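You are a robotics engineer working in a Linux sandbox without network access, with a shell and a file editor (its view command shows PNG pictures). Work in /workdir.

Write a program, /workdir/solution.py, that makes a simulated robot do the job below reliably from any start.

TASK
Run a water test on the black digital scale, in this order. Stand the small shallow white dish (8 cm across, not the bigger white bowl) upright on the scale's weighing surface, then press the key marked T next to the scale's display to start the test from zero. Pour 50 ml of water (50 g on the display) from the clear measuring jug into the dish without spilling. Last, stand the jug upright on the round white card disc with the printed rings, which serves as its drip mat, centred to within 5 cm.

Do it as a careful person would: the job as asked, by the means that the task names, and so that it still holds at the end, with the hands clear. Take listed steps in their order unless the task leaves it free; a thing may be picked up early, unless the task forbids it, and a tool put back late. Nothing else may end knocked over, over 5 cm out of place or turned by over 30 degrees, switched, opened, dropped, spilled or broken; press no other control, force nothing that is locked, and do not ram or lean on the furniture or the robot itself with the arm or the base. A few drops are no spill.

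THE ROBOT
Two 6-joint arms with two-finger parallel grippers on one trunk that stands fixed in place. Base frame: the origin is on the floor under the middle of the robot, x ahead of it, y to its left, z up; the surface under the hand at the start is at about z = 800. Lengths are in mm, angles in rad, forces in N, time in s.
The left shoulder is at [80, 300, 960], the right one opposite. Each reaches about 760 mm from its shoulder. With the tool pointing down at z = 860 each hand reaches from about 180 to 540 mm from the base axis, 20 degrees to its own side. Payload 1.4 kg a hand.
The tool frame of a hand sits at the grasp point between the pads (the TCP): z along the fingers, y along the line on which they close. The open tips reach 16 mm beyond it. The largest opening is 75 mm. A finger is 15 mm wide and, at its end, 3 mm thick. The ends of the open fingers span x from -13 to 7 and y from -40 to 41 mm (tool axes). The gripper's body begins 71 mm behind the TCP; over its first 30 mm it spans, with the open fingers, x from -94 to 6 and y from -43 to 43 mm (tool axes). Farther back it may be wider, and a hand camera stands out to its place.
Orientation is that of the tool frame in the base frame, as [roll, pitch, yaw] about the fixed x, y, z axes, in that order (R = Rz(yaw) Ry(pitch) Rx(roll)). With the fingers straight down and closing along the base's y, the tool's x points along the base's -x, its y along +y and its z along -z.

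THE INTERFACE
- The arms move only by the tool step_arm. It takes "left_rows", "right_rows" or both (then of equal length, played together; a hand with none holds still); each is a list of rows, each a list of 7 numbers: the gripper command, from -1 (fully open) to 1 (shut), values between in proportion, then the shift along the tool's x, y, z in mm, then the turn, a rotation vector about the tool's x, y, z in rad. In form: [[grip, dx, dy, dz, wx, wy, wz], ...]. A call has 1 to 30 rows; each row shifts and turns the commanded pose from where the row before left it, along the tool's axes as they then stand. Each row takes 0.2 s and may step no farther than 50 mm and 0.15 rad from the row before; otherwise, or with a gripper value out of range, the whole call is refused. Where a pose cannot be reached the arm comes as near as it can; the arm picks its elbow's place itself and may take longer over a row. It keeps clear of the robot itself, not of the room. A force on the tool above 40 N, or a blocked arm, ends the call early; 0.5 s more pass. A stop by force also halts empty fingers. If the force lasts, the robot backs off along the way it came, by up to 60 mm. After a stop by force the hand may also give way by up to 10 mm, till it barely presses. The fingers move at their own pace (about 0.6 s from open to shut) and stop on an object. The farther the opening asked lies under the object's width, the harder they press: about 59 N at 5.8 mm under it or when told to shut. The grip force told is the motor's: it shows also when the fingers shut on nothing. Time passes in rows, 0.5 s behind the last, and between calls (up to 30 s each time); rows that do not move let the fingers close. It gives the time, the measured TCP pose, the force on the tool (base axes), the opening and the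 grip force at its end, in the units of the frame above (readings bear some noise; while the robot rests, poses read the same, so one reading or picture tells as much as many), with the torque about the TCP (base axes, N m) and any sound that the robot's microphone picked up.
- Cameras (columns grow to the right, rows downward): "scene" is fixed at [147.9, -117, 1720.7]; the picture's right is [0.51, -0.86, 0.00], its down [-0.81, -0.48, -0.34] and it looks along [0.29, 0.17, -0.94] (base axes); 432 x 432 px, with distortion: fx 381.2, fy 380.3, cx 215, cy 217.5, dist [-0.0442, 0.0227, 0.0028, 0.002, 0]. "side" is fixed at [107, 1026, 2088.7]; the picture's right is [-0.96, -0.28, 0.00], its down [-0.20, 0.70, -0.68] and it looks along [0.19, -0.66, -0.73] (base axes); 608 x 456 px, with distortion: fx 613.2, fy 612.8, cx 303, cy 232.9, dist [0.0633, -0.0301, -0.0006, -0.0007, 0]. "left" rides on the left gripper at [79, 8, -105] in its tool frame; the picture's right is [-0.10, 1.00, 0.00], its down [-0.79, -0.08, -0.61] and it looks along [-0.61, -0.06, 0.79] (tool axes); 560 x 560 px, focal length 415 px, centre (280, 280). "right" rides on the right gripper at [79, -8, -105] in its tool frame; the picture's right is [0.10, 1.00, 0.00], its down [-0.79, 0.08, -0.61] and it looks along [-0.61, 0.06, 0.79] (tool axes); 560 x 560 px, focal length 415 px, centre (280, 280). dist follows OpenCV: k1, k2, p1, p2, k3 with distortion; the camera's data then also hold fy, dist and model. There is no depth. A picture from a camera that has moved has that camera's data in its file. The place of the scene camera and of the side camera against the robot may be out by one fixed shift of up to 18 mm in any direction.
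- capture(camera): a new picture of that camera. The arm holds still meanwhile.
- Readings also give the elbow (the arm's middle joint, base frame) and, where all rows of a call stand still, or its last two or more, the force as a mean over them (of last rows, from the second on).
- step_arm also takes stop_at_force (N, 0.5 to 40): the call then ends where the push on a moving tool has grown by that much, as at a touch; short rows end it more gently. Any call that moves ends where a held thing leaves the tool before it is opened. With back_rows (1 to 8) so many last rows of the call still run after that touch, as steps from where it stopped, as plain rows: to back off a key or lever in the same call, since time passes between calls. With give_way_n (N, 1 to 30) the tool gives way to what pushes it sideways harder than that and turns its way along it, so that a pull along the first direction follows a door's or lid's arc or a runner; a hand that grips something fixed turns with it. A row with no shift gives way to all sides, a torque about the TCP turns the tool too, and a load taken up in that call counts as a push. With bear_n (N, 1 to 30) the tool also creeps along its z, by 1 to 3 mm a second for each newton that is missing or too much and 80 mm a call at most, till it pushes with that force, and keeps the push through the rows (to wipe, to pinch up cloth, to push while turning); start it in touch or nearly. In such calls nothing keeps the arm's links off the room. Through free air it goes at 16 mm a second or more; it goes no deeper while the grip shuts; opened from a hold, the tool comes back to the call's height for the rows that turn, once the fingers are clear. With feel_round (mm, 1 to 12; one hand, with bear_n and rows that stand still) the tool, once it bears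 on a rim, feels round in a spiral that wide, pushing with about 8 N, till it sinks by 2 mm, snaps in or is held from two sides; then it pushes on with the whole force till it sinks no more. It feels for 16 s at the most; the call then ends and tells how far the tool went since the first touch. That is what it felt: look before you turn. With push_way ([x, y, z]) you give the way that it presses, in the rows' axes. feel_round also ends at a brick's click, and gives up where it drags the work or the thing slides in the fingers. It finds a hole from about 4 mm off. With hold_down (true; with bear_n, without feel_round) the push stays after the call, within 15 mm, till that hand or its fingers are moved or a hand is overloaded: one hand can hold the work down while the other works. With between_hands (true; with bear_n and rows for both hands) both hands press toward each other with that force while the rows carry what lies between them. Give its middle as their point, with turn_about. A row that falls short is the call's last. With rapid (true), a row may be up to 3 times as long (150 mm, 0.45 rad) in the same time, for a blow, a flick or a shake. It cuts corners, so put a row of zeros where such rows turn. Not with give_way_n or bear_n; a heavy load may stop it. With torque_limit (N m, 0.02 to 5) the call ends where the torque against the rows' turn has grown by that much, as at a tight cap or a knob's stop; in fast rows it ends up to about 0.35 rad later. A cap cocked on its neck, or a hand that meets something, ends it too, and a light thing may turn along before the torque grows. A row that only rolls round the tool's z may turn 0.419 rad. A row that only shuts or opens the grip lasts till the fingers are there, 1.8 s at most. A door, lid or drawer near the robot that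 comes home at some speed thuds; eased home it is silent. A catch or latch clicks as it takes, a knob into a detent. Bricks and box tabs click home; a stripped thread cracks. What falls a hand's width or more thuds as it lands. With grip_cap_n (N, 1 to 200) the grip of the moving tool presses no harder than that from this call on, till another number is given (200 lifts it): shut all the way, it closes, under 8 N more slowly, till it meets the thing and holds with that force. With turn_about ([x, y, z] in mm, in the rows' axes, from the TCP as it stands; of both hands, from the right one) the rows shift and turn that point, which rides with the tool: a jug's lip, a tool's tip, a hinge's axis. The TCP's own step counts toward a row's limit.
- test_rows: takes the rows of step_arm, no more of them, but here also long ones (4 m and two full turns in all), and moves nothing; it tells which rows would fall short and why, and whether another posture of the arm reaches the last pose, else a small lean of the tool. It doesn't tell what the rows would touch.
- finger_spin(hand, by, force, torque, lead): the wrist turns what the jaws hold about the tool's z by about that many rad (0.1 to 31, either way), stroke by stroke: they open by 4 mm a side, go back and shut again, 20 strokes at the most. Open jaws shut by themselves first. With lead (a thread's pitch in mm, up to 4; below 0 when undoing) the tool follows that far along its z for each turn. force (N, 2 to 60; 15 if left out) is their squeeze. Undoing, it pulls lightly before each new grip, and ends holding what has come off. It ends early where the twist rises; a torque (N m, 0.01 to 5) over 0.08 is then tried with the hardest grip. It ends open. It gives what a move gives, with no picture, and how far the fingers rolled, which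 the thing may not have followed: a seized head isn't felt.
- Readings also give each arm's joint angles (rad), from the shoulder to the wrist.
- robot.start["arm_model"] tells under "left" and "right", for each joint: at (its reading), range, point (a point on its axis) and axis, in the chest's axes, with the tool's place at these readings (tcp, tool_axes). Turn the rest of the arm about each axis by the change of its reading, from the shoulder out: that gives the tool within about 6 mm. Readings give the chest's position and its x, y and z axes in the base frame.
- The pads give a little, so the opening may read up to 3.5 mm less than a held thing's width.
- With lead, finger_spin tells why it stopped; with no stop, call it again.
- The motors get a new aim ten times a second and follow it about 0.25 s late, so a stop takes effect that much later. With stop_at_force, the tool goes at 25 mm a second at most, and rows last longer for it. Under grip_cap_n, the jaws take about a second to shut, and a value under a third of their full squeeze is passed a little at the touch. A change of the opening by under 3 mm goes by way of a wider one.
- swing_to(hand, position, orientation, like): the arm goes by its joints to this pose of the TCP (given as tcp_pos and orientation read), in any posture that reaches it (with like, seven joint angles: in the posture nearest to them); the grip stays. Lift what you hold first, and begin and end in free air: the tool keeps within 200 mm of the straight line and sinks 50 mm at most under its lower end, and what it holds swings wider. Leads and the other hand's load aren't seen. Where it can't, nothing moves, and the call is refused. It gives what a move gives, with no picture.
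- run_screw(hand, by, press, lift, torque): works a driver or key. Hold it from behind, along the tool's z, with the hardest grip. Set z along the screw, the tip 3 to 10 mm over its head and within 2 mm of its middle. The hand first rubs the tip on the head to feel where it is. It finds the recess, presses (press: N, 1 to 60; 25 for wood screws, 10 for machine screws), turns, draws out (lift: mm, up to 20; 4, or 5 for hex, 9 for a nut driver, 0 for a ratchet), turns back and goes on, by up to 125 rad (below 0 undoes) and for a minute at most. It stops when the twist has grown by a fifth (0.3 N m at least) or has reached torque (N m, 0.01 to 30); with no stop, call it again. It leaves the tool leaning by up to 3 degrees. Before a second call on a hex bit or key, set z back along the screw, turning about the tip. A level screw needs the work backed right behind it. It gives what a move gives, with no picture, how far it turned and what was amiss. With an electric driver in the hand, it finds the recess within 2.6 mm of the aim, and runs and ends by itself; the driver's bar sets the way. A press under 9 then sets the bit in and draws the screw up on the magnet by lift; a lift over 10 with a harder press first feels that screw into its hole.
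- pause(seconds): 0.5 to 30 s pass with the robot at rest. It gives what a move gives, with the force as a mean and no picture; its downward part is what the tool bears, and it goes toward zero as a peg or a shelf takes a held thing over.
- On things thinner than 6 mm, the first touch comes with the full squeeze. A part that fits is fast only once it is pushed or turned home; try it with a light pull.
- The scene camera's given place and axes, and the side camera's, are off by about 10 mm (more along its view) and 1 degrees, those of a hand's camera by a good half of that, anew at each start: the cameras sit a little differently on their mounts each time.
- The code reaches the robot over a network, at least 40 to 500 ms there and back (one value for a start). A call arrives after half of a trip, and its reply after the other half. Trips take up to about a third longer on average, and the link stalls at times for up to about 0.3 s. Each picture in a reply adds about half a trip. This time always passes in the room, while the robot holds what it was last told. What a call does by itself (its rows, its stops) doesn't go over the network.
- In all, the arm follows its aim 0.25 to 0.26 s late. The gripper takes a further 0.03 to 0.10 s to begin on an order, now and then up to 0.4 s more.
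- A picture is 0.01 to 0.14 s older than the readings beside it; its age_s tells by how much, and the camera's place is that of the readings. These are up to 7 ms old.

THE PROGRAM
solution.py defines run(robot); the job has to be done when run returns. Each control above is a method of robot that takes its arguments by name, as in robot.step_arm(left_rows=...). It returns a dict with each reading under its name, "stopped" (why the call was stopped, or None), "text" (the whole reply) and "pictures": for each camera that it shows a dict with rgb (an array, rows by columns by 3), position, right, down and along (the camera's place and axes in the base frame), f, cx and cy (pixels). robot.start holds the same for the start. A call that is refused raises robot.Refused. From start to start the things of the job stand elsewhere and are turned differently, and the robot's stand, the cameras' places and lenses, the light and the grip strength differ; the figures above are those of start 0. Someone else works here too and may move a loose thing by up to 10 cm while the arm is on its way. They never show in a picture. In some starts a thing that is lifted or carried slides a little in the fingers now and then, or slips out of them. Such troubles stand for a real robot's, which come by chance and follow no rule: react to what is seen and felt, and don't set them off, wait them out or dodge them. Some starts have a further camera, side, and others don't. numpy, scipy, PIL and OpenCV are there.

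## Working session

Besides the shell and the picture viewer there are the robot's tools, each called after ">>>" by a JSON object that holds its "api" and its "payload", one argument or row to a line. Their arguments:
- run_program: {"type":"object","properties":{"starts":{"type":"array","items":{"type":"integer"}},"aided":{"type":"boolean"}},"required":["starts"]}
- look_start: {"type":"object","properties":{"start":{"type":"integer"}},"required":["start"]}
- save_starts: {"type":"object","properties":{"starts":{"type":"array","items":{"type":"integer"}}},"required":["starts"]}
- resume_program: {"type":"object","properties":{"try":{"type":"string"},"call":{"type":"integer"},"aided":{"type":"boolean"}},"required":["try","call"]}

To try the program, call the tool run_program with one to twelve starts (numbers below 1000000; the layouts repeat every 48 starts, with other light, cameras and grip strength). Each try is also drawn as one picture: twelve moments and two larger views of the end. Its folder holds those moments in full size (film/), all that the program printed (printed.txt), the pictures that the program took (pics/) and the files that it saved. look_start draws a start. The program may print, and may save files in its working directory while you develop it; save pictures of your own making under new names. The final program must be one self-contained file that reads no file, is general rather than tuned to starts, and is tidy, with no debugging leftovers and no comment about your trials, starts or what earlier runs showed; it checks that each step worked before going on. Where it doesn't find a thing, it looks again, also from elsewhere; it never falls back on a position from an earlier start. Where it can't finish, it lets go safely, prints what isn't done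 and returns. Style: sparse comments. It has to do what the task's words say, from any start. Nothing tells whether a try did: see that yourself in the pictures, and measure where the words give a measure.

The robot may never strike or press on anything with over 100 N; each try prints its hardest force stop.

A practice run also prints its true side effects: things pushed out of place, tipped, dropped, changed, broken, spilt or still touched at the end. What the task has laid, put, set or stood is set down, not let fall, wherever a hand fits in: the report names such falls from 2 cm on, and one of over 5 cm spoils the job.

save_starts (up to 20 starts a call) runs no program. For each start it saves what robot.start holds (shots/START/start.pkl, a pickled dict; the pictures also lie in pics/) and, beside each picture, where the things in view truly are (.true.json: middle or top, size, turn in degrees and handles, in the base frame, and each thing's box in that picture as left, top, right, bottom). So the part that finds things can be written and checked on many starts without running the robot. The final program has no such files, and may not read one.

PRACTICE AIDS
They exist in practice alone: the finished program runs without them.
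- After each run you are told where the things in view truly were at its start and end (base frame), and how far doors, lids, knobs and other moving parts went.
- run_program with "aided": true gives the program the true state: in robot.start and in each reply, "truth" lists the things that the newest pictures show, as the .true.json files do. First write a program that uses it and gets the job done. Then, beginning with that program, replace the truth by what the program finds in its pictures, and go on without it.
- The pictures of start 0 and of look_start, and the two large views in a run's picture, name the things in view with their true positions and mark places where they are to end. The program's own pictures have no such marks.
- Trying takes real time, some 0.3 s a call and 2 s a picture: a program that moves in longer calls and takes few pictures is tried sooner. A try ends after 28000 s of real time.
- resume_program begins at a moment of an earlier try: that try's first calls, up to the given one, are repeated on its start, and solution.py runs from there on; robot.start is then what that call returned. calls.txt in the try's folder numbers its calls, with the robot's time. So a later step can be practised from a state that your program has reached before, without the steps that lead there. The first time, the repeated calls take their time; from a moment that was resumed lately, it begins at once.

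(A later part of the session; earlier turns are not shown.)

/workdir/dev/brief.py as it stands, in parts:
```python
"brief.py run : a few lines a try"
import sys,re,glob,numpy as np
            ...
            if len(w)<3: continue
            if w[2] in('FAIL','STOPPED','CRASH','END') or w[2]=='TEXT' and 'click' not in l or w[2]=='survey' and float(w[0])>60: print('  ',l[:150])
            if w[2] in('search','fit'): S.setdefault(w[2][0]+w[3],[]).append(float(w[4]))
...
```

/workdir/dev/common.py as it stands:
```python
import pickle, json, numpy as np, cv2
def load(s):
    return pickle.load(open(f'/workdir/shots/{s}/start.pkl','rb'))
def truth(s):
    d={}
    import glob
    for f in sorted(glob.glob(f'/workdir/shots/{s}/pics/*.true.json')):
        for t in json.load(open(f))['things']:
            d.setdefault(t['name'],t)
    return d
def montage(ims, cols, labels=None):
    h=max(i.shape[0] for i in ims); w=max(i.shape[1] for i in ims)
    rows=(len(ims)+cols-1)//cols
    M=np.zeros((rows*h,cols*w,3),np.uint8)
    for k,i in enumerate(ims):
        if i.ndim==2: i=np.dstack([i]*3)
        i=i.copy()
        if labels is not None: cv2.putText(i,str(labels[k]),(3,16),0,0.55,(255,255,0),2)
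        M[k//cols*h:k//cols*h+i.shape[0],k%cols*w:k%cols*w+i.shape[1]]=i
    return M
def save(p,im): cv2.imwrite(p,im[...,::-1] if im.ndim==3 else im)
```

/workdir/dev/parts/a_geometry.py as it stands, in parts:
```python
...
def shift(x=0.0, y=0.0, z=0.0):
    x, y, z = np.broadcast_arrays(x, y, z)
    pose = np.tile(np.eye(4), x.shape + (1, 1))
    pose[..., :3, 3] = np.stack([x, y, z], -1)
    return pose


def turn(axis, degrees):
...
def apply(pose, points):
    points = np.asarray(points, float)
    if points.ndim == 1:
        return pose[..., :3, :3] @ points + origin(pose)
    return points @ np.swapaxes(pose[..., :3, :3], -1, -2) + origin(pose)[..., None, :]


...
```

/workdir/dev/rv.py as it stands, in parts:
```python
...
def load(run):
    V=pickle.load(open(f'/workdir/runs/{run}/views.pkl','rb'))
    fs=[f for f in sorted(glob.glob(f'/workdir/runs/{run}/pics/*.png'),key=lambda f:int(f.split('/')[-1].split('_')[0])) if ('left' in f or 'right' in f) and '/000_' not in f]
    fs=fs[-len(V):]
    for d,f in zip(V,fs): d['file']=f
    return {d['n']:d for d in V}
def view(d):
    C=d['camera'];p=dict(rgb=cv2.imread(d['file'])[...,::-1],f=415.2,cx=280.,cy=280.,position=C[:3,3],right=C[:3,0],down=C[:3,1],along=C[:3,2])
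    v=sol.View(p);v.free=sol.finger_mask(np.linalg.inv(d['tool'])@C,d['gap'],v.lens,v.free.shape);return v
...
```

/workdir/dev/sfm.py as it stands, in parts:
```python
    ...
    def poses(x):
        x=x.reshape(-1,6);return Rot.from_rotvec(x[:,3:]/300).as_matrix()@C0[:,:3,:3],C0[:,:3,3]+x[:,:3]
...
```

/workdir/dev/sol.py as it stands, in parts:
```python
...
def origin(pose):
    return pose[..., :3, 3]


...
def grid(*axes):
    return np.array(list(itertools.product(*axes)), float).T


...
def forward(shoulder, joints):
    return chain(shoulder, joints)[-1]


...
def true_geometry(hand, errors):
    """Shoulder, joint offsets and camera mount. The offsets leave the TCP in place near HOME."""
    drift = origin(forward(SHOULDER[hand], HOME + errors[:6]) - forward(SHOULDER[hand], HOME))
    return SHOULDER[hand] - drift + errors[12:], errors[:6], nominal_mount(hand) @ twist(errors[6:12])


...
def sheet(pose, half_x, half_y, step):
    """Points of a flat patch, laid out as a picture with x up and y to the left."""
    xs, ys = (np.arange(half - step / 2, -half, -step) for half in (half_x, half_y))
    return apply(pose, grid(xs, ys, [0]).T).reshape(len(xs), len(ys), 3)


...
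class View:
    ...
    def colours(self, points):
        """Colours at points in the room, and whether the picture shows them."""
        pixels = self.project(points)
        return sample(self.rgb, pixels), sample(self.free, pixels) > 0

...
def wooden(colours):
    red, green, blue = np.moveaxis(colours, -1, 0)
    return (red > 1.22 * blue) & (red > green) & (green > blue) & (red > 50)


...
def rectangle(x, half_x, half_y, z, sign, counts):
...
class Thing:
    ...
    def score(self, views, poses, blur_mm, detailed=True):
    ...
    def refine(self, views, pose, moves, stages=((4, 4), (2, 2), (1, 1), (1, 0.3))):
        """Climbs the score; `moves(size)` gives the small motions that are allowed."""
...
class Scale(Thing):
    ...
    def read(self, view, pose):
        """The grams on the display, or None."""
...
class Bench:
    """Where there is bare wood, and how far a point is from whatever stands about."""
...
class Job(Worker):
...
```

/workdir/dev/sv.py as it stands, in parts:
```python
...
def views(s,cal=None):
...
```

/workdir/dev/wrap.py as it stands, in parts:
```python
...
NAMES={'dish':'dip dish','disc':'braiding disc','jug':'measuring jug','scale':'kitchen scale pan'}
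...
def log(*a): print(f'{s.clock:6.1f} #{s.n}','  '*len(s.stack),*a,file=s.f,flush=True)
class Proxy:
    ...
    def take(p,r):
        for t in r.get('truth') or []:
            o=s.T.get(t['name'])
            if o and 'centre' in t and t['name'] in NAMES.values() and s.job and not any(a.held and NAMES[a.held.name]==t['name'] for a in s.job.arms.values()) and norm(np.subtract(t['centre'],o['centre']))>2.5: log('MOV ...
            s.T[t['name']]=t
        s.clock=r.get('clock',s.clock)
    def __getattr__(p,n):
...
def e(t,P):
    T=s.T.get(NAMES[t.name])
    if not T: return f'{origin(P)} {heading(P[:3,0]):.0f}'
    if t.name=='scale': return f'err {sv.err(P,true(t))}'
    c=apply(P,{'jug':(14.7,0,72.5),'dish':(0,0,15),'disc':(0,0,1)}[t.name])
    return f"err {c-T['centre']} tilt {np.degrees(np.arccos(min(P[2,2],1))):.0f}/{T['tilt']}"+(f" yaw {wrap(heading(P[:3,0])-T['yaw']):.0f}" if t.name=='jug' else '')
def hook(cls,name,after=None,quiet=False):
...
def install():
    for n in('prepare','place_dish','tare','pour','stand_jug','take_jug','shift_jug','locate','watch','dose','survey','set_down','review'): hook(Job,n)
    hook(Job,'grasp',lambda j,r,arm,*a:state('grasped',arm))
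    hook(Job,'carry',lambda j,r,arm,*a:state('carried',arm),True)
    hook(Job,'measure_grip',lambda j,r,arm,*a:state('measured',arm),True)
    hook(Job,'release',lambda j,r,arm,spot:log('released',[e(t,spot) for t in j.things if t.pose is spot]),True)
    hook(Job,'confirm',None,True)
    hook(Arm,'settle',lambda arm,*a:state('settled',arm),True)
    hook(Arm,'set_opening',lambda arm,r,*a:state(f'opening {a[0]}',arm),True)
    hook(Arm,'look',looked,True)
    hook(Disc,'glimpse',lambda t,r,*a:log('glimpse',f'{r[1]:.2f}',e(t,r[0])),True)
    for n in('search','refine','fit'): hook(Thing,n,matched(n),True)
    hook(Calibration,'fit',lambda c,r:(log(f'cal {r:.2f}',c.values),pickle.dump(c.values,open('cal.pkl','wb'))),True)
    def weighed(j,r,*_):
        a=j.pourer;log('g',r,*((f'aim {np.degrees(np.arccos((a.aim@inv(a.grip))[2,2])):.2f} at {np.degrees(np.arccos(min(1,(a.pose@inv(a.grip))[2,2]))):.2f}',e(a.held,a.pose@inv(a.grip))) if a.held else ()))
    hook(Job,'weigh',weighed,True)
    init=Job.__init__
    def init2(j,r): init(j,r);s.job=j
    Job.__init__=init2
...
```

>>> {"api": "run_program", "payload": {
  "starts": [22,18,39,46],
  "aided": true
}}

```text
start 22: the program ran to its end; ended at 141 s after 73 calls; force stops 0; side effects: none; picture: runs/041_start22/film.png
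truly, at the start (base frame, mm): dip dish middle [518.0, 328.0, 815.0], turned -130.0 degrees; kitchen scale pan top [708.0, 90.0, 818.0], turned -90.0 degrees; kitchen scale tare button middle [604.0, 35.0, 819.0], slid to -0.0 (shut 0.0, open 2.0); measuring jug middle [455.0, -217.0, 872.0], turned 58.0 degrees; braiding disc middle [715.0, -250.0, 801.0], turned 81.0 degrees; spray bottle middle [455.0, 575.0, 935.0], turned -180.0 degrees; chasing hammer middle [423.0, -747.0, 812.0], turned 88.0 degrees; spray bottle trigger middle [492.0, 575.0, 1025.0], turned to -0.0 degrees (shut 0.0, open 20.0); order card middle [535.0, -685.0, 800.0], turned -87.0 degrees; sponge middle [565.0, 575.0, 816.0]; steel bench block middle [695.0, -520.0, 810.0], turned -85.0 degrees; rubber stamp middle [690.0, -630.0, 839.0], turned -10.0 degrees; copper blank middle [765.0, -525.0, 801.0], turned -90.0 degrees; leather tag middle [812.0, -474.0, 801.0], turned -96.0 degrees
truly, at the end (base frame, mm): dip dish middle [702.0, 90.0, 833.0], turned -153.0 degrees; kitchen scale pan top [708.0, 90.0, 818.0], turned -90.0 degrees; kitchen scale tare button middle [604.0, 35.0, 819.0], slid to -0.0 (shut 0.0, open 2.0); measuring jug middle [455.0, -217.0, 872.0], turned 58.0 degrees; braiding disc middle [715.0, -250.0, 801.0], turned 81.0 degrees; kitchen scale middle [690.0, 90.0, 809.0], turned -90.0 degrees; gift box lid middle [695.0, 305.0, 824.0], turned -86.0 degrees; gift box middle [695.0, 305.0, 815.0], turned -86.0 degrees; ear hoop middle [854.0, 51.0, 802.0], turned -90.0 degrees; tweezers middle [862.0, 107.0, 803.0], turned -90.0 degrees; head pin middle [863.0, 62.0, 803.0], turned -90.0 degrees; head pin middle [862.0, 52.0, 802.0], turned -90.0 degrees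; ear hoop middle [859.0, 43.0, 802.0], turned -90.0 degrees; head pin middle [865.0, 57.0, 803.0], turned -90.0 degrees; head pin middle [865.0, 54.0, 803.0], turned -90.0 degrees; tweezer leg middle [873.0, 109.0, 803.0], turned to -0.0 degrees (shut 0.0, open 8.0)
truly, parts that move: kitchen scale tare button slides from 0 (shut) to 2 (open) mm: -0 at the start, -0 to -0 on the way, -0 at the end; spray bottle trigger turns from 0 (shut) to 20 (open) degrees: -0 at the start, -0 to -0 on the way, -0 at the end; tweezer leg turns from 0 (shut) to 8 (open) degrees: -0 at the start, -0 to -0 on the way, -0 at the end; head pin bag zip turns from 0 (shut) to 80 (open) degrees: -0 at the start, -0 to -0 on the way, -0 at the end; amber bracelet first link turns from 0 (shut) to 100 (open) degrees: -0 at the start, -0 to -0 on the way, -0 at the end
CRASH

start 18: the program ran to its end; ended at 137 s after 74 calls; force stops 0; side effects: none; picture: runs/041_start18/film.png
truly, at the start (base frame, mm): dip dish middle [448.0, 159.0, 815.0], turned 115.0 degrees; kitchen scale pan top [708.0, -10.0, 818.0], turned -90.0 degrees; kitchen scale tare button middle [604.0, -65.0, 819.0], slid to -0.0 (shut 0.0, open 2.0); measuring jug middle [451.0, -235.0, 872.0], turned 75.0 degrees; braiding disc middle [617.0, -164.0, 801.0], turned -2.0 degrees; spray bottle middle [455.0, 475.0, 935.0], turned -180.0 degrees; sponge middle [565.0, 475.0, 816.0]; gift box lid middle [695.0, 205.0, 824.0], turned -86.0 degrees; silver bangle middle [695.0, 380.0, 804.0], turned -90.0 degrees; gift box middle [695.0, 205.0, 815.0], turned -86.0 degrees; resin pendant middle [763.0, 323.0, 803.0], turned -30.0 degrees; silver ring middle [765.0, 380.0, 803.0],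 turned -90.0 degrees; copper wire reel middle [790.0, 235.0, 810.0], turned -90.0 degrees; kitchen scale middle [690.0, -10.0, 809.0], turned -90.0 degrees; steel bench block middle [695.0, -620.0, 810.0], turned -85.0 degrees
truly, at the end (base frame, mm): dip dish middle [699.0, -6.0, 833.0], turned 91.0 degrees; kitchen scale pan top [708.0, -10.0, 818.0], turned -90.0 degrees; kitchen scale tare button middle [604.0, -65.0, 819.0], slid to -0.0 (shut 0.0, open 2.0); measuring jug middle [451.0, -235.0, 872.0], turned 75.0 degrees; braiding disc middle [617.0, -164.0, 801.0], turned -2.0 degrees; kitchen scale middle [690.0, -10.0, 809.0], turned -90.0 degrees; gift box lid middle [695.0, 205.0, 824.0], turned -86.0 degrees; gift box middle [695.0, 205.0, 815.0], turned -86.0 degrees; copper wire reel middle [790.0, 235.0, 810.0], turned -90.0 degrees; tweezers middle [862.0, 7.0, 803.0], turned -90.0 degrees; tweezer leg middle [873.0, 9.0, 803.0], turned to -0.0 degrees (shut 0.0, open 8.0); head pin middle [863.0, -38.0, 803.0], turned -90.0 degrees; head pin middle [862.0, -48.0, 802.0], turned -90.0 degrees; head pin middle [865.0, -43.0, 803.0], turned -90.0 degrees; head pin middle [865.0, -46.0, 803.0], turned -90.0 degrees; head pin bag middle [881.0, -45.0, 803.0], turned -90.0 degrees
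truly, parts that move: kitchen scale tare button slides from 0 (shut) to 2 (open) mm: -0 at the start, -0 to -0 on the way, -0 at the end; spray bottle trigger turns from 0 (shut) to 20 (open) degrees: -0 at the start, -0 to -0 on the way, -0 at the end; tweezer leg turns from 0 (shut) to 8 (open) degrees: -0 at the start, -0 to -0 on the way, -0 at the end
CRASH

start 39: the program ran to its end; ended at 148 s after 73 calls; force stops 0; side effects: none; picture: runs/041_start39/film.png
truly, at the start (base frame, mm): dip dish middle [476.0, 328.0, 815.0], turned -134.0 degrees; kitchen scale pan top [758.0, 140.0, 818.0], turned -90.0 degrees; kitchen scale tare button middle [654.0, 85.0, 819.0], slid to -0.0 (shut 0.0, open 2.0); measuring jug middle [492.0, -189.0, 872.0], turned -167.0 degrees; braiding disc middle [777.0, -80.0, 801.0], turned 13.0 degrees; spray bottle middle [505.0, 625.0, 935.0], turned -180.0 degrees; spray bottle trigger middle [542.0, 625.0, 1025.0], turned to -0.0 degrees (shut 0.0, open 20.0); sponge middle [615.0, 625.0, 816.0]; chasing hammer middle [473.0, -697.0, 812.0], turned 88.0 degrees
truly, at the end (base frame, mm): dip dish middle [740.0, 142.0, 833.0], turned 164.0 degrees; kitchen scale pan top [758.0, 140.0, 818.0], turned -90.0 degrees; kitchen scale tare button middle [654.0, 85.0, 819.0], slid to -0.0 (shut 0.0, open 2.0); measuring jug middle [492.0, -189.0, 872.0], turned -167.0 degrees; braiding disc middle [777.0, -80.0, 801.0], turned 13.0 degrees; kitchen scale middle [740.0, 140.0, 809.0], turned -90.0 degrees; gift box lid middle [745.0, 355.0, 824.0], turned -86.0 degrees; gift box middle [745.0, 355.0, 815.0], turned -86.0 degrees; ear hoop middle [904.0, 101.0, 802.0], turned -90.0 degrees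; tweezers middle [912.0, 157.0, 803.0], turned -90.0 degrees; copper wire reel middle [840.0, 385.0, 810.0], turned -90.0 degrees; head pin middle [912.0, 102.0, 802.0], turned -90.0 degrees; ear hoop middle [909.0, 93.0, 802.0], turned -90.0 degrees; tweezer leg middle [923.0, 159.0, 803.0], turned to -0.0 degrees (shut 0.0, open 8.0); head pin middle [915.0, 104.0, 803.0], turned -90.0 degrees; head pin bag middle [931.0, 105.0, 803.0], turned -90.0 degrees
truly, parts that move: kitchen scale tare button slides from 0 (shut) to 2 (open) mm: -0 at the start, -0 to -0 on the way, -0 at the end; spray bottle trigger turns from 0 (shut) to 20 (open) degrees: -0 at the start, -0 to -0 on the way, -0 at the end; tweezer leg turns from 0 (shut) to 8 (open) degrees: -0 at the start, -0 to -0 on the way, -0 at the end; amber bracelet first link turns from 0 (shut) to 100 (open) degrees: -0 at the start, -0 to -0 on the way, -0 at the end; head pin bag zip turns from 0 (shut) to 80 (open) degrees: -0 at the start, -0 to -0 on the way, -0 at the end
CRASH

start 46: the program ran to its end; ended at 147 s after 86 calls; force stops 0; side effects: none; picture: runs/041_start46/film.png
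truly, at the start (base frame, mm): dip dish middle [451.0, 176.0, 815.0], turned -108.0 degrees; kitchen scale pan top [658.0, -60.0, 818.0], turned -90.0 degrees; kitchen scale tare button middle [554.0, -115.0, 819.0], slid to -0.0 (shut 0.0, open 2.0); measuring jug middle [400.0, -222.0, 872.0], turned 24.0 degrees; braiding disc middle [681.0, -254.0, 801.0], turned -128.0 degrees; spray bottle middle [405.0, 425.0, 935.0], turned -180.0 degrees; sponge middle [515.0, 425.0, 816.0]; spray bottle trigger middle [442.0, 425.0, 1025.0], turned to -0.0 degrees (shut 0.0, open 20.0); silver bangle middle [645.0, 330.0, 804.0], turned -90.0 degrees; kitchen scale middle [640.0, -60.0, 809.0], turned -90.0 degrees; gift box lid middle [645.0, 155.0, 824.0], turned -86.0 degrees; gift box middle [645.0, 155.0, 815.0], turned -86.0 degrees; crimp bead packet middle [795.0, -246.0, 802.0], turned -90.0 degrees; resin pendant middle [713.0, 273.0, 803.0], turned -30.0 degrees; eye pin bag middle [818.0, -308.0, 801.0], turned -90.0 degrees; silver ring middle [715.0, 330.0, 803.0], turned -90.0 degrees
truly, at the end (base frame, mm): dip dish middle [658.0, -58.0, 833.0], turned -147.0 degrees; kitchen scale pan top [658.0, -60.0, 818.0], turned -90.0 degrees; kitchen scale tare button middle [554.0, -115.0, 819.0], slid to -0.0 (shut 0.0, open 2.0); measuring jug middle [400.0, -222.0, 872.0], turned 24.0 degrees; braiding disc middle [681.0, -254.0, 801.0], turned -128.0 degrees; kitchen scale middle [640.0, -60.0, 809.0], turned -90.0 degrees; gift box lid middle [680.0, 138.0, 824.0], turned -81.0 degrees; gift box middle [678.0, 139.0, 815.0], turned -81.0 degrees; copper wire reel middle [740.0, 185.0, 810.0], turned -90.0 degrees; tweezers middle [812.0, -43.0, 803.0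], turned -90.0 degrees; tweezer leg middle [823.0, -41.0, 803.0], turned to -0.0 degrees (shut 0.0, open 8.0); head pin bag middle [831.0, -95.0, 803.0], turned -90.0 degrees; crimp tube packet middle [803.0, -168.0, 804.0], turned -90.0 degrees; resin pendant middle [713.0, 273.0, 803.0], turned -30.0 degrees; amber bracelet first link middle [880.0, -40.0, 801.0], turned to -0.0 degrees (shut 0.0, open 100.0); amber bracelet second link middle [890.0, -60.0, 803.0], turned to -0.0 degrees (shut 0.0, open 100.0)
truly, parts that move: kitchen scale tare button slides from 0 (shut) to 2 (open) mm: -0 at the start, -0 to -0 on the way, -0 at the end; spray bottle trigger turns from 0 (shut) to 20 (open) degrees: -0 at the start, -0 to -0 on the way, -0 at the end; dark bracelet last link turns from 0 (shut) to 100 (open) degrees: -0 at the start, -0 to -0 on the way, -0 at the end; tweezer leg turns from 0 (shut) to 8 (open) degrees: -0 at the start, -0 to -0 on the way, -0 at the end; amber bracelet first link turns from 0 (shut) to 100 (open) degrees: -0 at the start, -0 to -0 on the way, -0 at the end; amber bracelet second link turns from 0 (shut) to 100 (open) degrees: -0 at the start, -0 to -0 on the way, -0 at the end
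the dish is not where it was
CRASH
```

```bash
cd /workdir; tail -22 runs/041_start22/log.txt | cut -c1-170; cat dev/lg.py; python dev/lg.py 041_start46 | cut -c1-150 | sed -n 8,70p
```

```text
    ~~~~~^^
  File "/workdir/dev/sol.py", line 1478, in work
    getattr(self, self.steps[0])()
    ~~~~~~~~~~~~~~~~~~~~~~~~~~~~^^
  File "/workdir/dev/wrap.py", line 43, in g
    try: r=f(self,*a,**k)
           ~^^^^^^^^^^^^^
  File "/workdir/dev/sol.py", line 1249, in place_dish
    self.set_down(arm, self.dish_landing())
    ~~~~~~~~~~~~~^^^^^^^^^^^^^^^^^^^^^^^^^^
  File "/workdir/dev/wrap.py", line 43, in g
    try: r=f(self,*a,**k)
           ~^^^^^^^^^^^^^
  File "/workdir/dev/sol.py", line 1141, in set_down
    self.release(arm)
    ~~~~~~~~~~~~^^^^^
  File "/workdir/dev/wrap.py", line 48, in g
    if after: after(self,r,*a)
              ~~~~~^^^^^^^^^^^
TypeError: install.<locals>.<lambda>() missing 1 required positional argument: 'spot'

 140.9 #73  END lag [] m [] rss 416
"lg.py run [from] : condensed log"
import sys,re,glob
for r in sys.argv[1:]:
    r,_,k=r.partition(':')
    for d in sorted(glob.glob(f'/workdir/runs/{r}*')):
        print('==',d.split('/')[-1],open(d+'/printed.txt').read().strip().replace('\n',' | '))
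        G=[];on=not k
        for l in open(d+'/log.txt'):
            w=l.split()
            if len(w)>2 and w[2]==k: on=True
            if not on: continue
            if len(w)>3 and w[2]=='g': G.append(w[3]+('@'+w[7][:4] if len(w)>7 and (not G or w[7]!=last) else ''));last=w[7] if len(w)>7 else '';continue
            if G: print('    g',' '.join(G));G=[]
            if len(w)>2 and w[2] in('settled','opening','refine','measured','watch'): continue
            print(re.sub(r'\[ +','[',re.sub(r'(?<=\S) +',' ',l.rstrip()))[:170])
  66.9 #49 search dish 0.79 err [-1.9 -0.4 0. ] tilt 0/0
  66.9 #49 search disc 0.84 err [-3.3 20. 0. ] tilt 0/0
  66.9 #49 search disc 0.83 err [-3. 2.3 0. ] tilt 0/0
  66.9 #49 search jug 0.38 err [3.1 20.1 0.5] tilt 0/0 yaw 1
  66.9 #49 search jug 0.53 err [0.3 0.4 0.5] tilt 0/0 yaw -0
  66.9 #49 place_dish
  66.9 #49 locate left dish
  99.2 #52 search dish 0.78 err [-1.9 -1.4 0. ] tilt 0/0
  99.2 #52 grasp left dish left
 104.9 #57 MOVED dip dish [451.0, 176.0, 815.0] -108.0 -> [471.0, 256.0, 815.0] -111.0 0
 106.2 #58 FAIL the dish is not where it was
 108.3 #59 place_dish
 108.3 #59 locate left dish
 111.4 #62 search dish 0.82 err [-2. -0.8 0. ] tilt 0/0
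 114.1 #65 search dish 0.81 err [-3.7 0.5 0. ] tilt 0/0
 114.1 #65 grasp left dish left
 129.1 #78 grasped off [-1.2 0.6 -1.5] [0.2 0.1 0.2] gap 11.4 lag 4 held err [0.2 0.4 -1.6] tilt 0/1 [799.0, 832.0]
 138.2 #80 carried off [0.3 0.8 3. ] [-0.2 -0.3 0.1] gap 10.1 lag 6 held err [-1.2 1.1 2.8] tilt 16/12 [832.0, 884.0]
 139.9 #83 fit dish 0.54 err [1.4 -3.6 -3.3] tilt 16/11
 139.9 #83 set_down left
 142.7 #84 carried off [5.2 -3.1 2.2] [-0.8 -1.4 0.1] gap 10.1 lag 15 held err [-0.4 0.2 2.9] tilt 18/13 [810.0, 865.0]
 142.7 #85 MOVED dip dish [657.0, -59.0, 838.0] -150.0 -> [660.0, -59.0, 833.0] -146.0 0
 146.8 #86 CRASH Traceback (most recent call last):
  File "/workdir/dev/wrap.py", line 98, in run
    try: sol.run(Proxy(robot))
         ~~~~~~~^^^^^^^^^^^^^^
  File "/workdir/dev/sol.py", line 1492, in run
    stage()
    ~~~~~^^
  File "/workdir/dev/sol.py", line 1478, in work
    getattr(self, self.steps[0])()
    ~~~~~~~~~~~~~~~~~~~~~~~~~~~~^^
  File "/workdir/dev/wrap.py", line 43, in g
    try: r=f(self,*a,**k)
           ~^^^^^^^^^^^^^
  File "/workdir/dev/sol.py", line 1249, in place_dish
    self.set_down(arm, self.dish_landing())
    ~~~~~~~~~~~~~^^^^^^^^^^^^^^^^^^^^^^^^^^
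  File "/workdir/dev/wrap.py", line 43, in g
    try: r=f(self,*a,**k)
           ~^^^^^^^^^^^^^
  File "/workdir/dev/sol.py", line 1141, in set_down
    self.release(arm)
    ~~~~~~~~~~~~^^^^^
  File "/workdir/dev/wrap.py", line 48, in g
    if after: after(self,r,*a)
              ~~~~~^^^^^^^^^^^
TypeError: install.<locals>.<lambda>() missing 1 required positional argument: 'spot'

 146.8 #86 END lag [] m [] rss 417
```

```bash
cd /workdir/dev; python - <<'EOF'
s=open('wrap.py').read()
s=s.replace("""hook(Job,'release',lambda j,r,arm,spot:log('released',[e(t,spot) for t in j.things if t.pose is spot]),True)""","""_rel=Job.release
    def rel(j,arm):
        t=arm.held;_rel(j,arm);log('released',e(t,t.pose))
    Job.release=rel""")
s=s.replace("""            s.T[t['name']]=t
""","""            if o and 'centre' in t and t['name'] not in NAMES.values() and 'scale' not in t['name'] and norm(np.subtract(t['centre'],o['centre']))>1.5: log('KNOCK',t['name'],o['centre'],'->',t['centre'])
            s.T[t['name']]=t
""")
open('wrap.py','w').write(s)
s=open('brief.py').read()
s=s.replace("('FAIL','STOPPED','CRASH','END')","('FAIL','STOPPED','CRASH','END','KNOCK')")
open('brief.py','w').write(s)
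import pickle
V=pickle.load(open('../runs/041_start46/views.pkl','rb'))
for v in V[12:]: print(v['n'],v['stack'][-1:],v['T'].get('gift box',{}).get('centre'))
print(V[-1]['T']['gift box'],V[-1]['T']['gift box lid'])
EOF
```

```text
44 ['survey'] [645.0, 155.0, 815.0]
47 ['survey'] [645.0, 155.0, 815.0]
52 ['locate'] [645.0, 155.0, 815.0]
54 ['confirm'] [645.0, 155.0, 815.0]
56 ['confirm'] [645.0, 155.0, 815.0]
58 ['confirm'] [645.0, 155.0, 815.0]
62 ['locate'] [645.0, 155.0, 815.0]
65 ['locate'] [645.0, 155.0, 815.0]
67 ['confirm'] [645.0, 155.0, 815.0]
69 ['confirm'] [645.0, 155.0, 815.0]
71 ['confirm'] [645.0, 155.0, 815.0]
73 ['confirm'] [645.0, 155.0, 815.0]
83 ['place_dish'] [678.0, 139.0, 815.0]
{'name': 'gift box', 'centre': [678.0, 139.0, 815.0], 'size': [76.0, 76.0, 30.0], 'yaw': -81.0, 'tilt': 0, 'foot_top_z': [800.0, 830.0]} {'name': 'gift box lid', 'centre': [680.0, 138.0, 824.0], 'size': [82.0, 82.0, 15.0], 'yaw': -81.0, 'tilt': 0, 'foot_top_z': [816.0, 831.0]}
```

View /workdir/runs/041_start46/film.png

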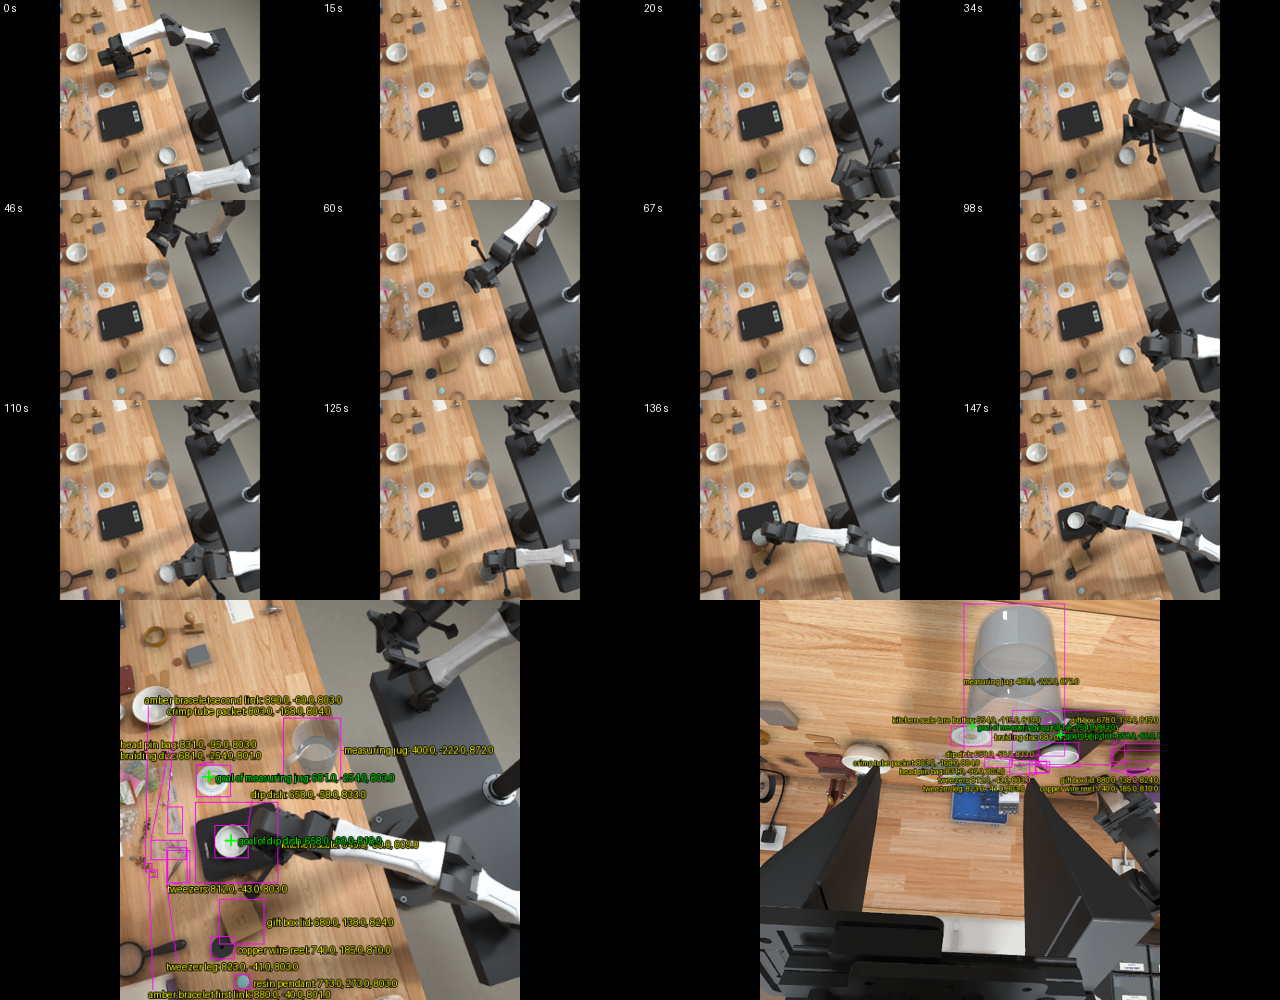

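```bash
cd /workdir/dev; cat > bm.py <<'EOF'
"bench maps of logged runs"
import pickle,glob,sys,cv2,numpy as np,sol
from common import save,montage
ims=[]
for r in sys.argv[1:]:
    f=sorted(glob.glob(f'/workdir/runs/{r}/snap*.pkl'),key=lambda f:int(f.split('snap')[1][:-4]))[0]
    j=pickle.load(open(f,'rb'));b=j.bench
    im=np.dstack([b.bare*255,(b.clutter>0)*255,(b.clutter>0)*255]).astype(np.uint8)
    im=cv2.resize(im,None,fx=2,fy=2,interpolation=0)
    V=pickle.load(open(f'/workdir/runs/{r}/views.pkl','rb'));T=V[13]['T']
    for n,t in T.items():
        if 'centre' in t and 'size' in t and t['foot_top_z'][1]>812:
            P=sol.shift(*t['centre'])@sol.turn(2,t['yaw']);c=sol.apply(P,np.array([[1,1,0],[1,-1,0],[-1,-1,0],[-1,1,0]])*np.array(t['size'])/2)
            cv2.polylines(im,[((b.AREA[0,0,1::-1]-c[:,1::-1])/2).astype(np.int32)],True,(0,200,0),1)
    ims.append(im)
save('m.png',montage(ims,2,sys.argv[1:]))
EOF
python bm.py 041_start46 041_start18 041_start22 041_start39
```

```text
(no output)
```

View /workdir/dev/m.png

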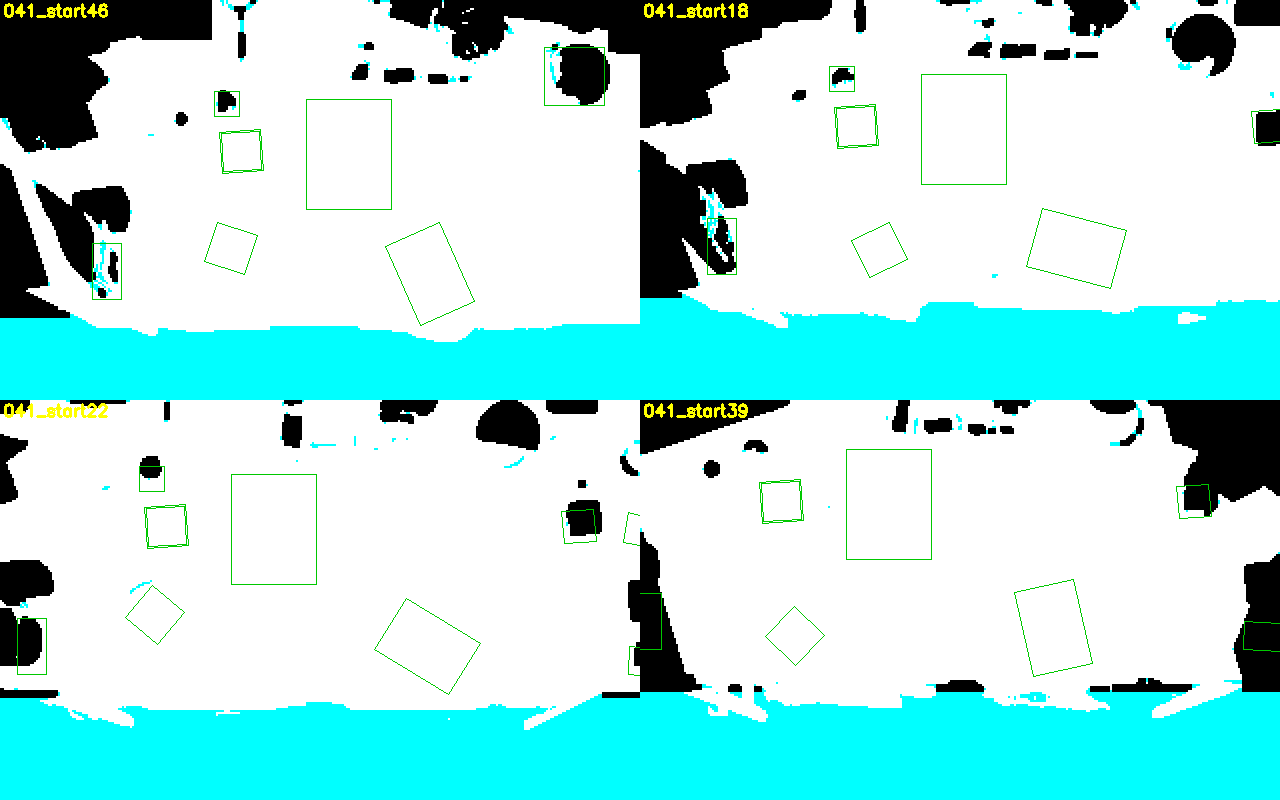

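```bash
cd /workdir/dev; cat > t.py <<'EOF'
import rv,sol,numpy as np,cv2,sys,glob
from sol import *
from common import save,montage
np.set_printoptions(suppress=True,precision=2,linewidth=170)
A=Bench.AREA;ims=[]
for r in ['041_start46','041_start18','041_start22','041_start39','040_start19','040_start7']:
    V=list(rv.load(r).values())[:14];L=[]
    for d in V:
        v=rv.view(d);col,shown=v.colours(A);shown&=norm(A-origin(v.camera),axis=-1)<700
        typ=shown&wooden(col);logs=np.log(cv2.GaussianBlur(col,(0,0),.7)+8);l=logs-np.median(logs[typ],axis=0);l[~shown]=np.nan;L.append(l)
    L=np.array(L);c=V[13]['T']['gift box']['centre'];box=np.abs(A[...,:2]-c[:2]).max(-1)<25
    print(r,[np.nanmedian(l[box],0) for l in L if np.isfinite(l[box]).mean()>.7])
    m=np.nanmedian(L,0);ims.append(cv2.resize(np.nan_to_num(np.clip(np.exp(m)*[200,160,120],0,255)).astype(np.uint8),None,fx=2,fy=2,interpolation=0))
save('m.png',montage(ims,2,['']*6))
EOF
python t.py 2>/dev/null | sed 's/array//g'
```

```text
041_start46 [([-0.32, -0.36, -0.42], dtype=float32), ([-0.33, -0.39, -0.46], dtype=float32), ([-0.13, -0.12, -0.18], dtype=float32), ([-0.21, -0.18, -0.24], dtype=float32), ([-0.34, -0.33, -0.41], dtype=float32), ([-0.53, -0.58, -0.6 ], dtype=float32), ([-0.47, -0.53, -0.56], dtype=float32)]
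041_start18 [([ 0.  ,  0.02, -0.03], dtype=float32), ([0.07, 0.08, 0.03], dtype=float32), ([-0.01,  0.01, -0.04], dtype=float32), ([-0.01, -0.02, -0.  ], dtype=float32), ([-0.08, -0.07, -0.05], dtype=float32)]
041_start22 [([-0.17, -0.17, -0.22], dtype=float32), ([0.07, 0.09, 0.03], dtype=float32)]
041_start39 [([-0.28, -0.29, -0.32], dtype=float32), ([-0.22, -0.23, -0.27], dtype=float32), ([-0.22, -0.23, -0.28], dtype=float32)]
040_start19 [([-0.08, -0.07, -0.14], dtype=float32), ([0.05, 0.08, 0.03], dtype=float32), ([0.09, 0.11, 0.07], dtype=float32), ([0.06, 0.05, 0.04], dtype=float32), ([-0.06, -0.06, -0.06], dtype=float32)]
040_start7 [([-0.25, -0.27, -0.32], dtype=float32), ([-0.16, -0.19, -0.27], dtype=float32), ([ 0.01,  0.04, -0.  ], dtype=float32), ([-0.02, -0.02, -0.12], dtype=float32), ([-0.07, -0.08, -0.15], dtype=float32)]
```

View /workdir/dev/m.png

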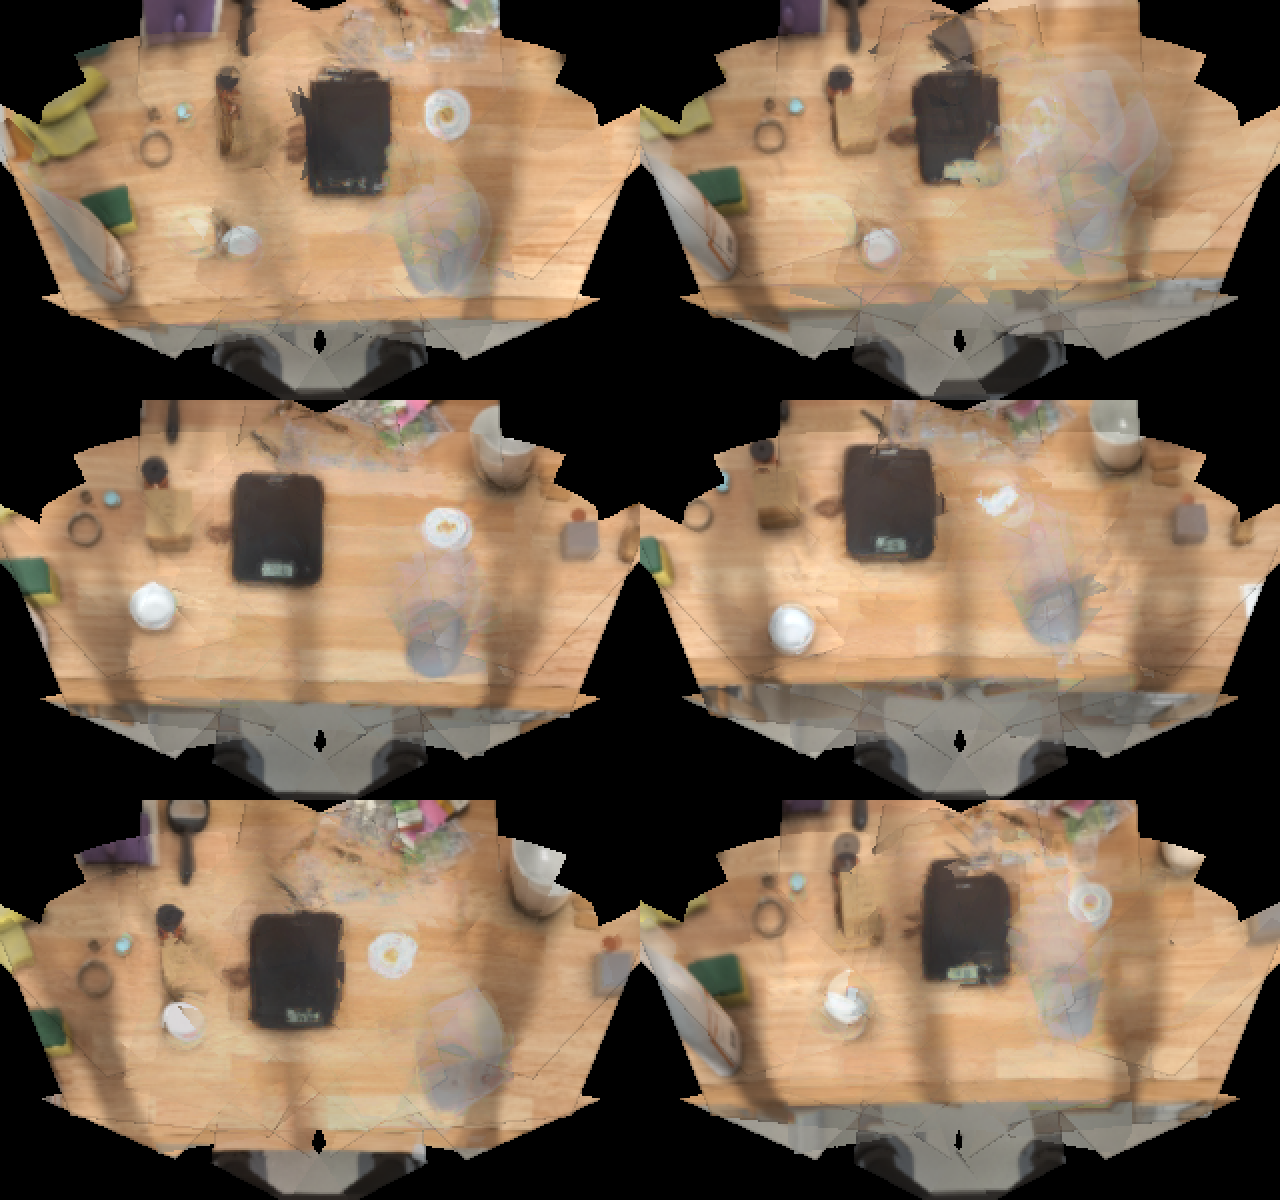

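```bash
cd /workdir/dev; cat > t.py <<'EOF'
import rv,sol,numpy as np,cv2,sys,glob,pickle
from sol import *
from common import save,montage
def views(r):
    V=list(rv.load(r).values())[:14];cal=pickle.load(open(f'/workdir/runs/{r}/cal.pkl','rb')).reshape(2,-1);out=[]
    for d in V:
        sh,off,mount=true_geometry(d['hand'],cal[int(d['hand']=='right')]);d=dict(d);d['tool']=forward(sh,d['joints']+off);d['camera']=d['tool']@mount
        v=rv.view(d);v.hand=d['hand'];out.append(v)
    return out,V[13]['T']
if __name__=='__main__':
  ims=[];L=[]
  for r in ['041_start46','041_start18','041_start22','041_start39','040_start19','040_start7']:
    vs,T=views(r);c=T['gift box']['centre'];A=sheet(shift(c[0],c[1],800),100,100,1);k=0
    for i,v in enumerate(vs):
        col,shown=v.colours(A)
        if shown[60:140,60:140].mean()>.8 and k<6: ims.append((col*shown[...,None]).astype(np.uint8));L.append(f'{r[9:]} {i}');k+=1
    ims+=[np.zeros((200,200,3),np.uint8)]*(6-k);L+=['']*(6-k)
  save('m.png',montage(ims,6,L))
EOF
python t.py; cp t.py sv2.py
```

```text
(no output)
```

View /workdir/dev/m.png

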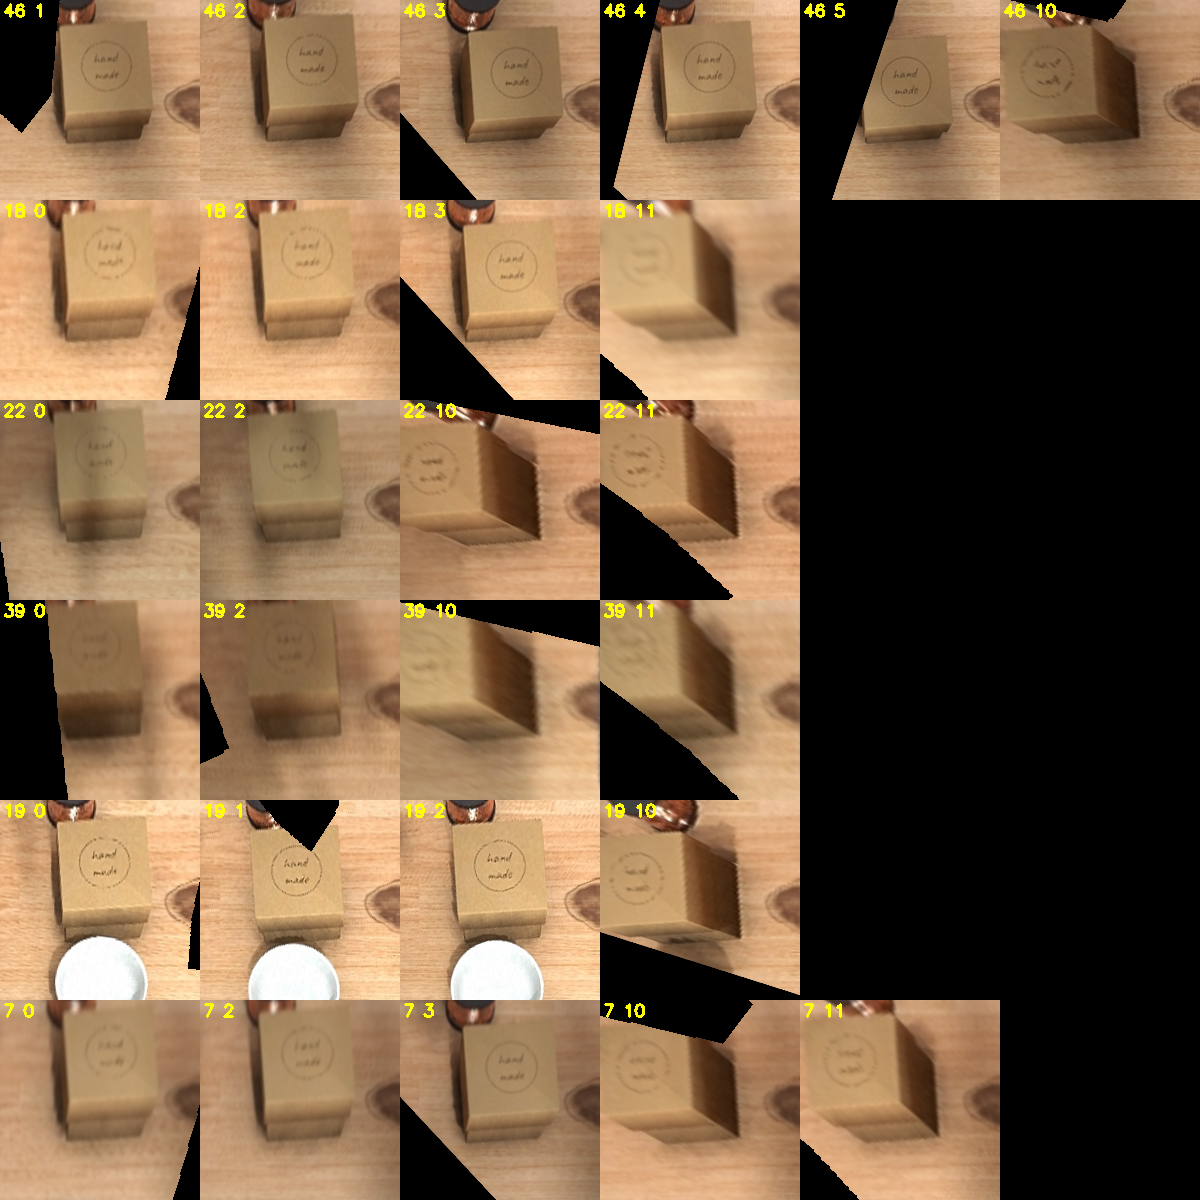

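```bash
cd /workdir/dev; ls ../runs/*/cal.pkl | wc -l; cat > t.py <<'EOF'
import sv2,sol,numpy as np,glob,time,sys
from sol import *
np.set_printoptions(suppress=True,precision=2,linewidth=170)
class Box(Thing):
    name,height,turns='box',31.,np.arange(0,90,10)
    LID=rectangle(0,41,41,31,1,(6,6))
    def edges(s,eye,d): return s.LID
runs=[f.split('/')[-2] for f in sorted(glob.glob('../runs/*/cal.pkl'))]
seen={}
for r in runs: seen[r.split('start')[1]]=r
mixes=[(-2,4,-2),(-3,4,-.7),(-4,6,-1.5),(-3,5,-1.5),(-2,3,-.5)]
for r in seen.values():
    try: vs,T=sv2.views(r)
    except Exception as e: print(r,'skip');continue
    c=T['gift box lid'];P=shift(*c['centre'][:2],800)@turn(Z,c['yaw']);o=[]
    x,y,yaw=grid(np.arange(400,860,8),np.arange(-400,500,8),Box.turns);poses=shift(x,y,800)@turn(Z,yaw);far=norm(origin(poses)-origin(P),axis=1)>30
    for m in mixes:
        b=Box();b.mix=m;s=b.score(vs,poses,4,False)
        t=b.refine(vs,poses[~far][np.argmax(s[~far])],b.slides);f=b.refine(vs,poses[far][np.argmax(s[far])],b.slides)
        o.append(f'{s[~far].max():.2f}/{s[far].max():.2f} {t[1]:.2f}/{f[1]:.2f}')
        for v in vs: v.slopes.clear()
    print(r[4:],' | '.join(o),flush=True)
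EOF
timeout 570 python t.py
```

```text
28
start0 0.59/0.62 0.51/0.52 | 0.60/0.59 0.62/0.63 | 0.67/0.64 0.70/0.64 | 0.65/0.60 0.66/0.53 | 0.53/0.51 0.57/0.45
start3 0.57/0.64 0.51/0.71 | 0.58/0.63 0.64/0.86 | 0.66/0.68 0.72/0.88 | 0.64/0.65 0.69/0.85 | 0.52/0.56 0.60/0.43
start9 0.62/0.41 0.54/0.38 | 0.63/0.51 0.62/0.43 | 0.70/0.55 0.69/0.47 | 0.68/0.53 0.66/0.45 | 0.58/0.51 0.57/0.44
start1 0.60/0.31 0.52/0.27 | 0.62/0.62 0.58/0.48 | 0.70/0.60 0.65/0.50 | 0.67/0.54 0.63/0.45 | 0.56/0.57 0.52/0.45
start2 0.60/0.41 0.55/0.38 | 0.62/0.66 0.65/0.51 | 0.69/0.66 0.73/0.51 | 0.67/0.60 0.70/0.47 | 0.58/0.62 0.60/0.48
start4 0.55/0.64 0.48/0.65 | 0.54/0.64 0.58/0.58 | 0.61/0.65 0.66/0.58 | 0.60/0.61 0.63/0.53 | 0.50/0.54 0.55/0.45
start5 0.60/0.43 0.51/0.42 | 0.57/0.59 0.59/0.50 | 0.65/0.57 0.67/0.49 | 0.63/0.47 0.64/0.41 | 0.50/0.49 0.53/0.43
start13 0.58/0.35 0.50/0.50 | 0.59/0.63 0.56/0.50 | 0.67/0.63 0.64/0.51 | 0.65/0.56 0.61/0.46 | 0.55/0.57 0.51/0.46
start23 0.52/0.36 0.43/0.30 | 0.49/0.63 0.53/0.51 | 0.54/0.62 0.58/0.51 | 0.53/0.56 0.56/0.45 | 0.41/0.59 0.47/0.47
start27 0.63/0.44 0.58/0.43 | 0.66/0.51 0.67/0.33 | 0.73/0.54 0.74/0.43 | 0.71/0.52 0.71/0.40 | 0.60/0.52 0.62/0.40
start33 0.60/0.43 0.53/0.40 | 0.60/0.71 0.58/0.57 | 0.68/0.71 0.67/0.57 | 0.66/0.65 0.64/0.51 | 0.53/0.67 0.52/0.53
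start39 0.54/0.35 0.47/0.26 | 0.52/0.71 0.51/0.56 | 0.59/0.71 0.58/0.56 | 0.59/0.65 0.57/0.50 | 0.49/0.67 0.47/0.52
024_start40 skip
start15 0.59/0.35 0.51/0.33 | 0.64/0.62 0.62/0.47 | 0.70/0.59 0.68/0.46 | 0.68/0.50 0.66/0.39 | 0.59/0.53 0.58/0.40
start19 0.57/0.64 0.51/0.58 | 0.59/0.64 0.61/0.72 | 0.67/0.68 0.69/0.75 | 0.65/0.65 0.67/0.71 | 0.55/0.55 0.58/0.44
start22 0.59/0.34 0.51/0.29 | 0.57/0.68 0.58/0.55 | 0.65/0.69 0.66/0.56 | 0.64/0.63 0.63/0.50 | 0.52/0.65 0.53/0.52
start7 0.55/0.62 0.49/0.49 | 0.56/0.62 0.60/0.56 | 0.64/0.63 0.67/0.58 | 0.62/0.59 0.64/0.52 | 0.52/0.56 0.55/0.50
start18 0.54/0.57 0.48/0.47 | 0.57/0.59 0.59/0.51 | 0.65/0.58 0.66/0.52 | 0.63/0.56 0.63/0.49 | 0.52/0.55 0.52/0.48
start46 0.53/0.62 0.54/0.51 | 0.54/0.65 0.57/0.57 | 0.59/0.66 0.64/0.59 | 0.57/0.64 0.61/0.56 | 0.46/0.60 0.49/0.53
```

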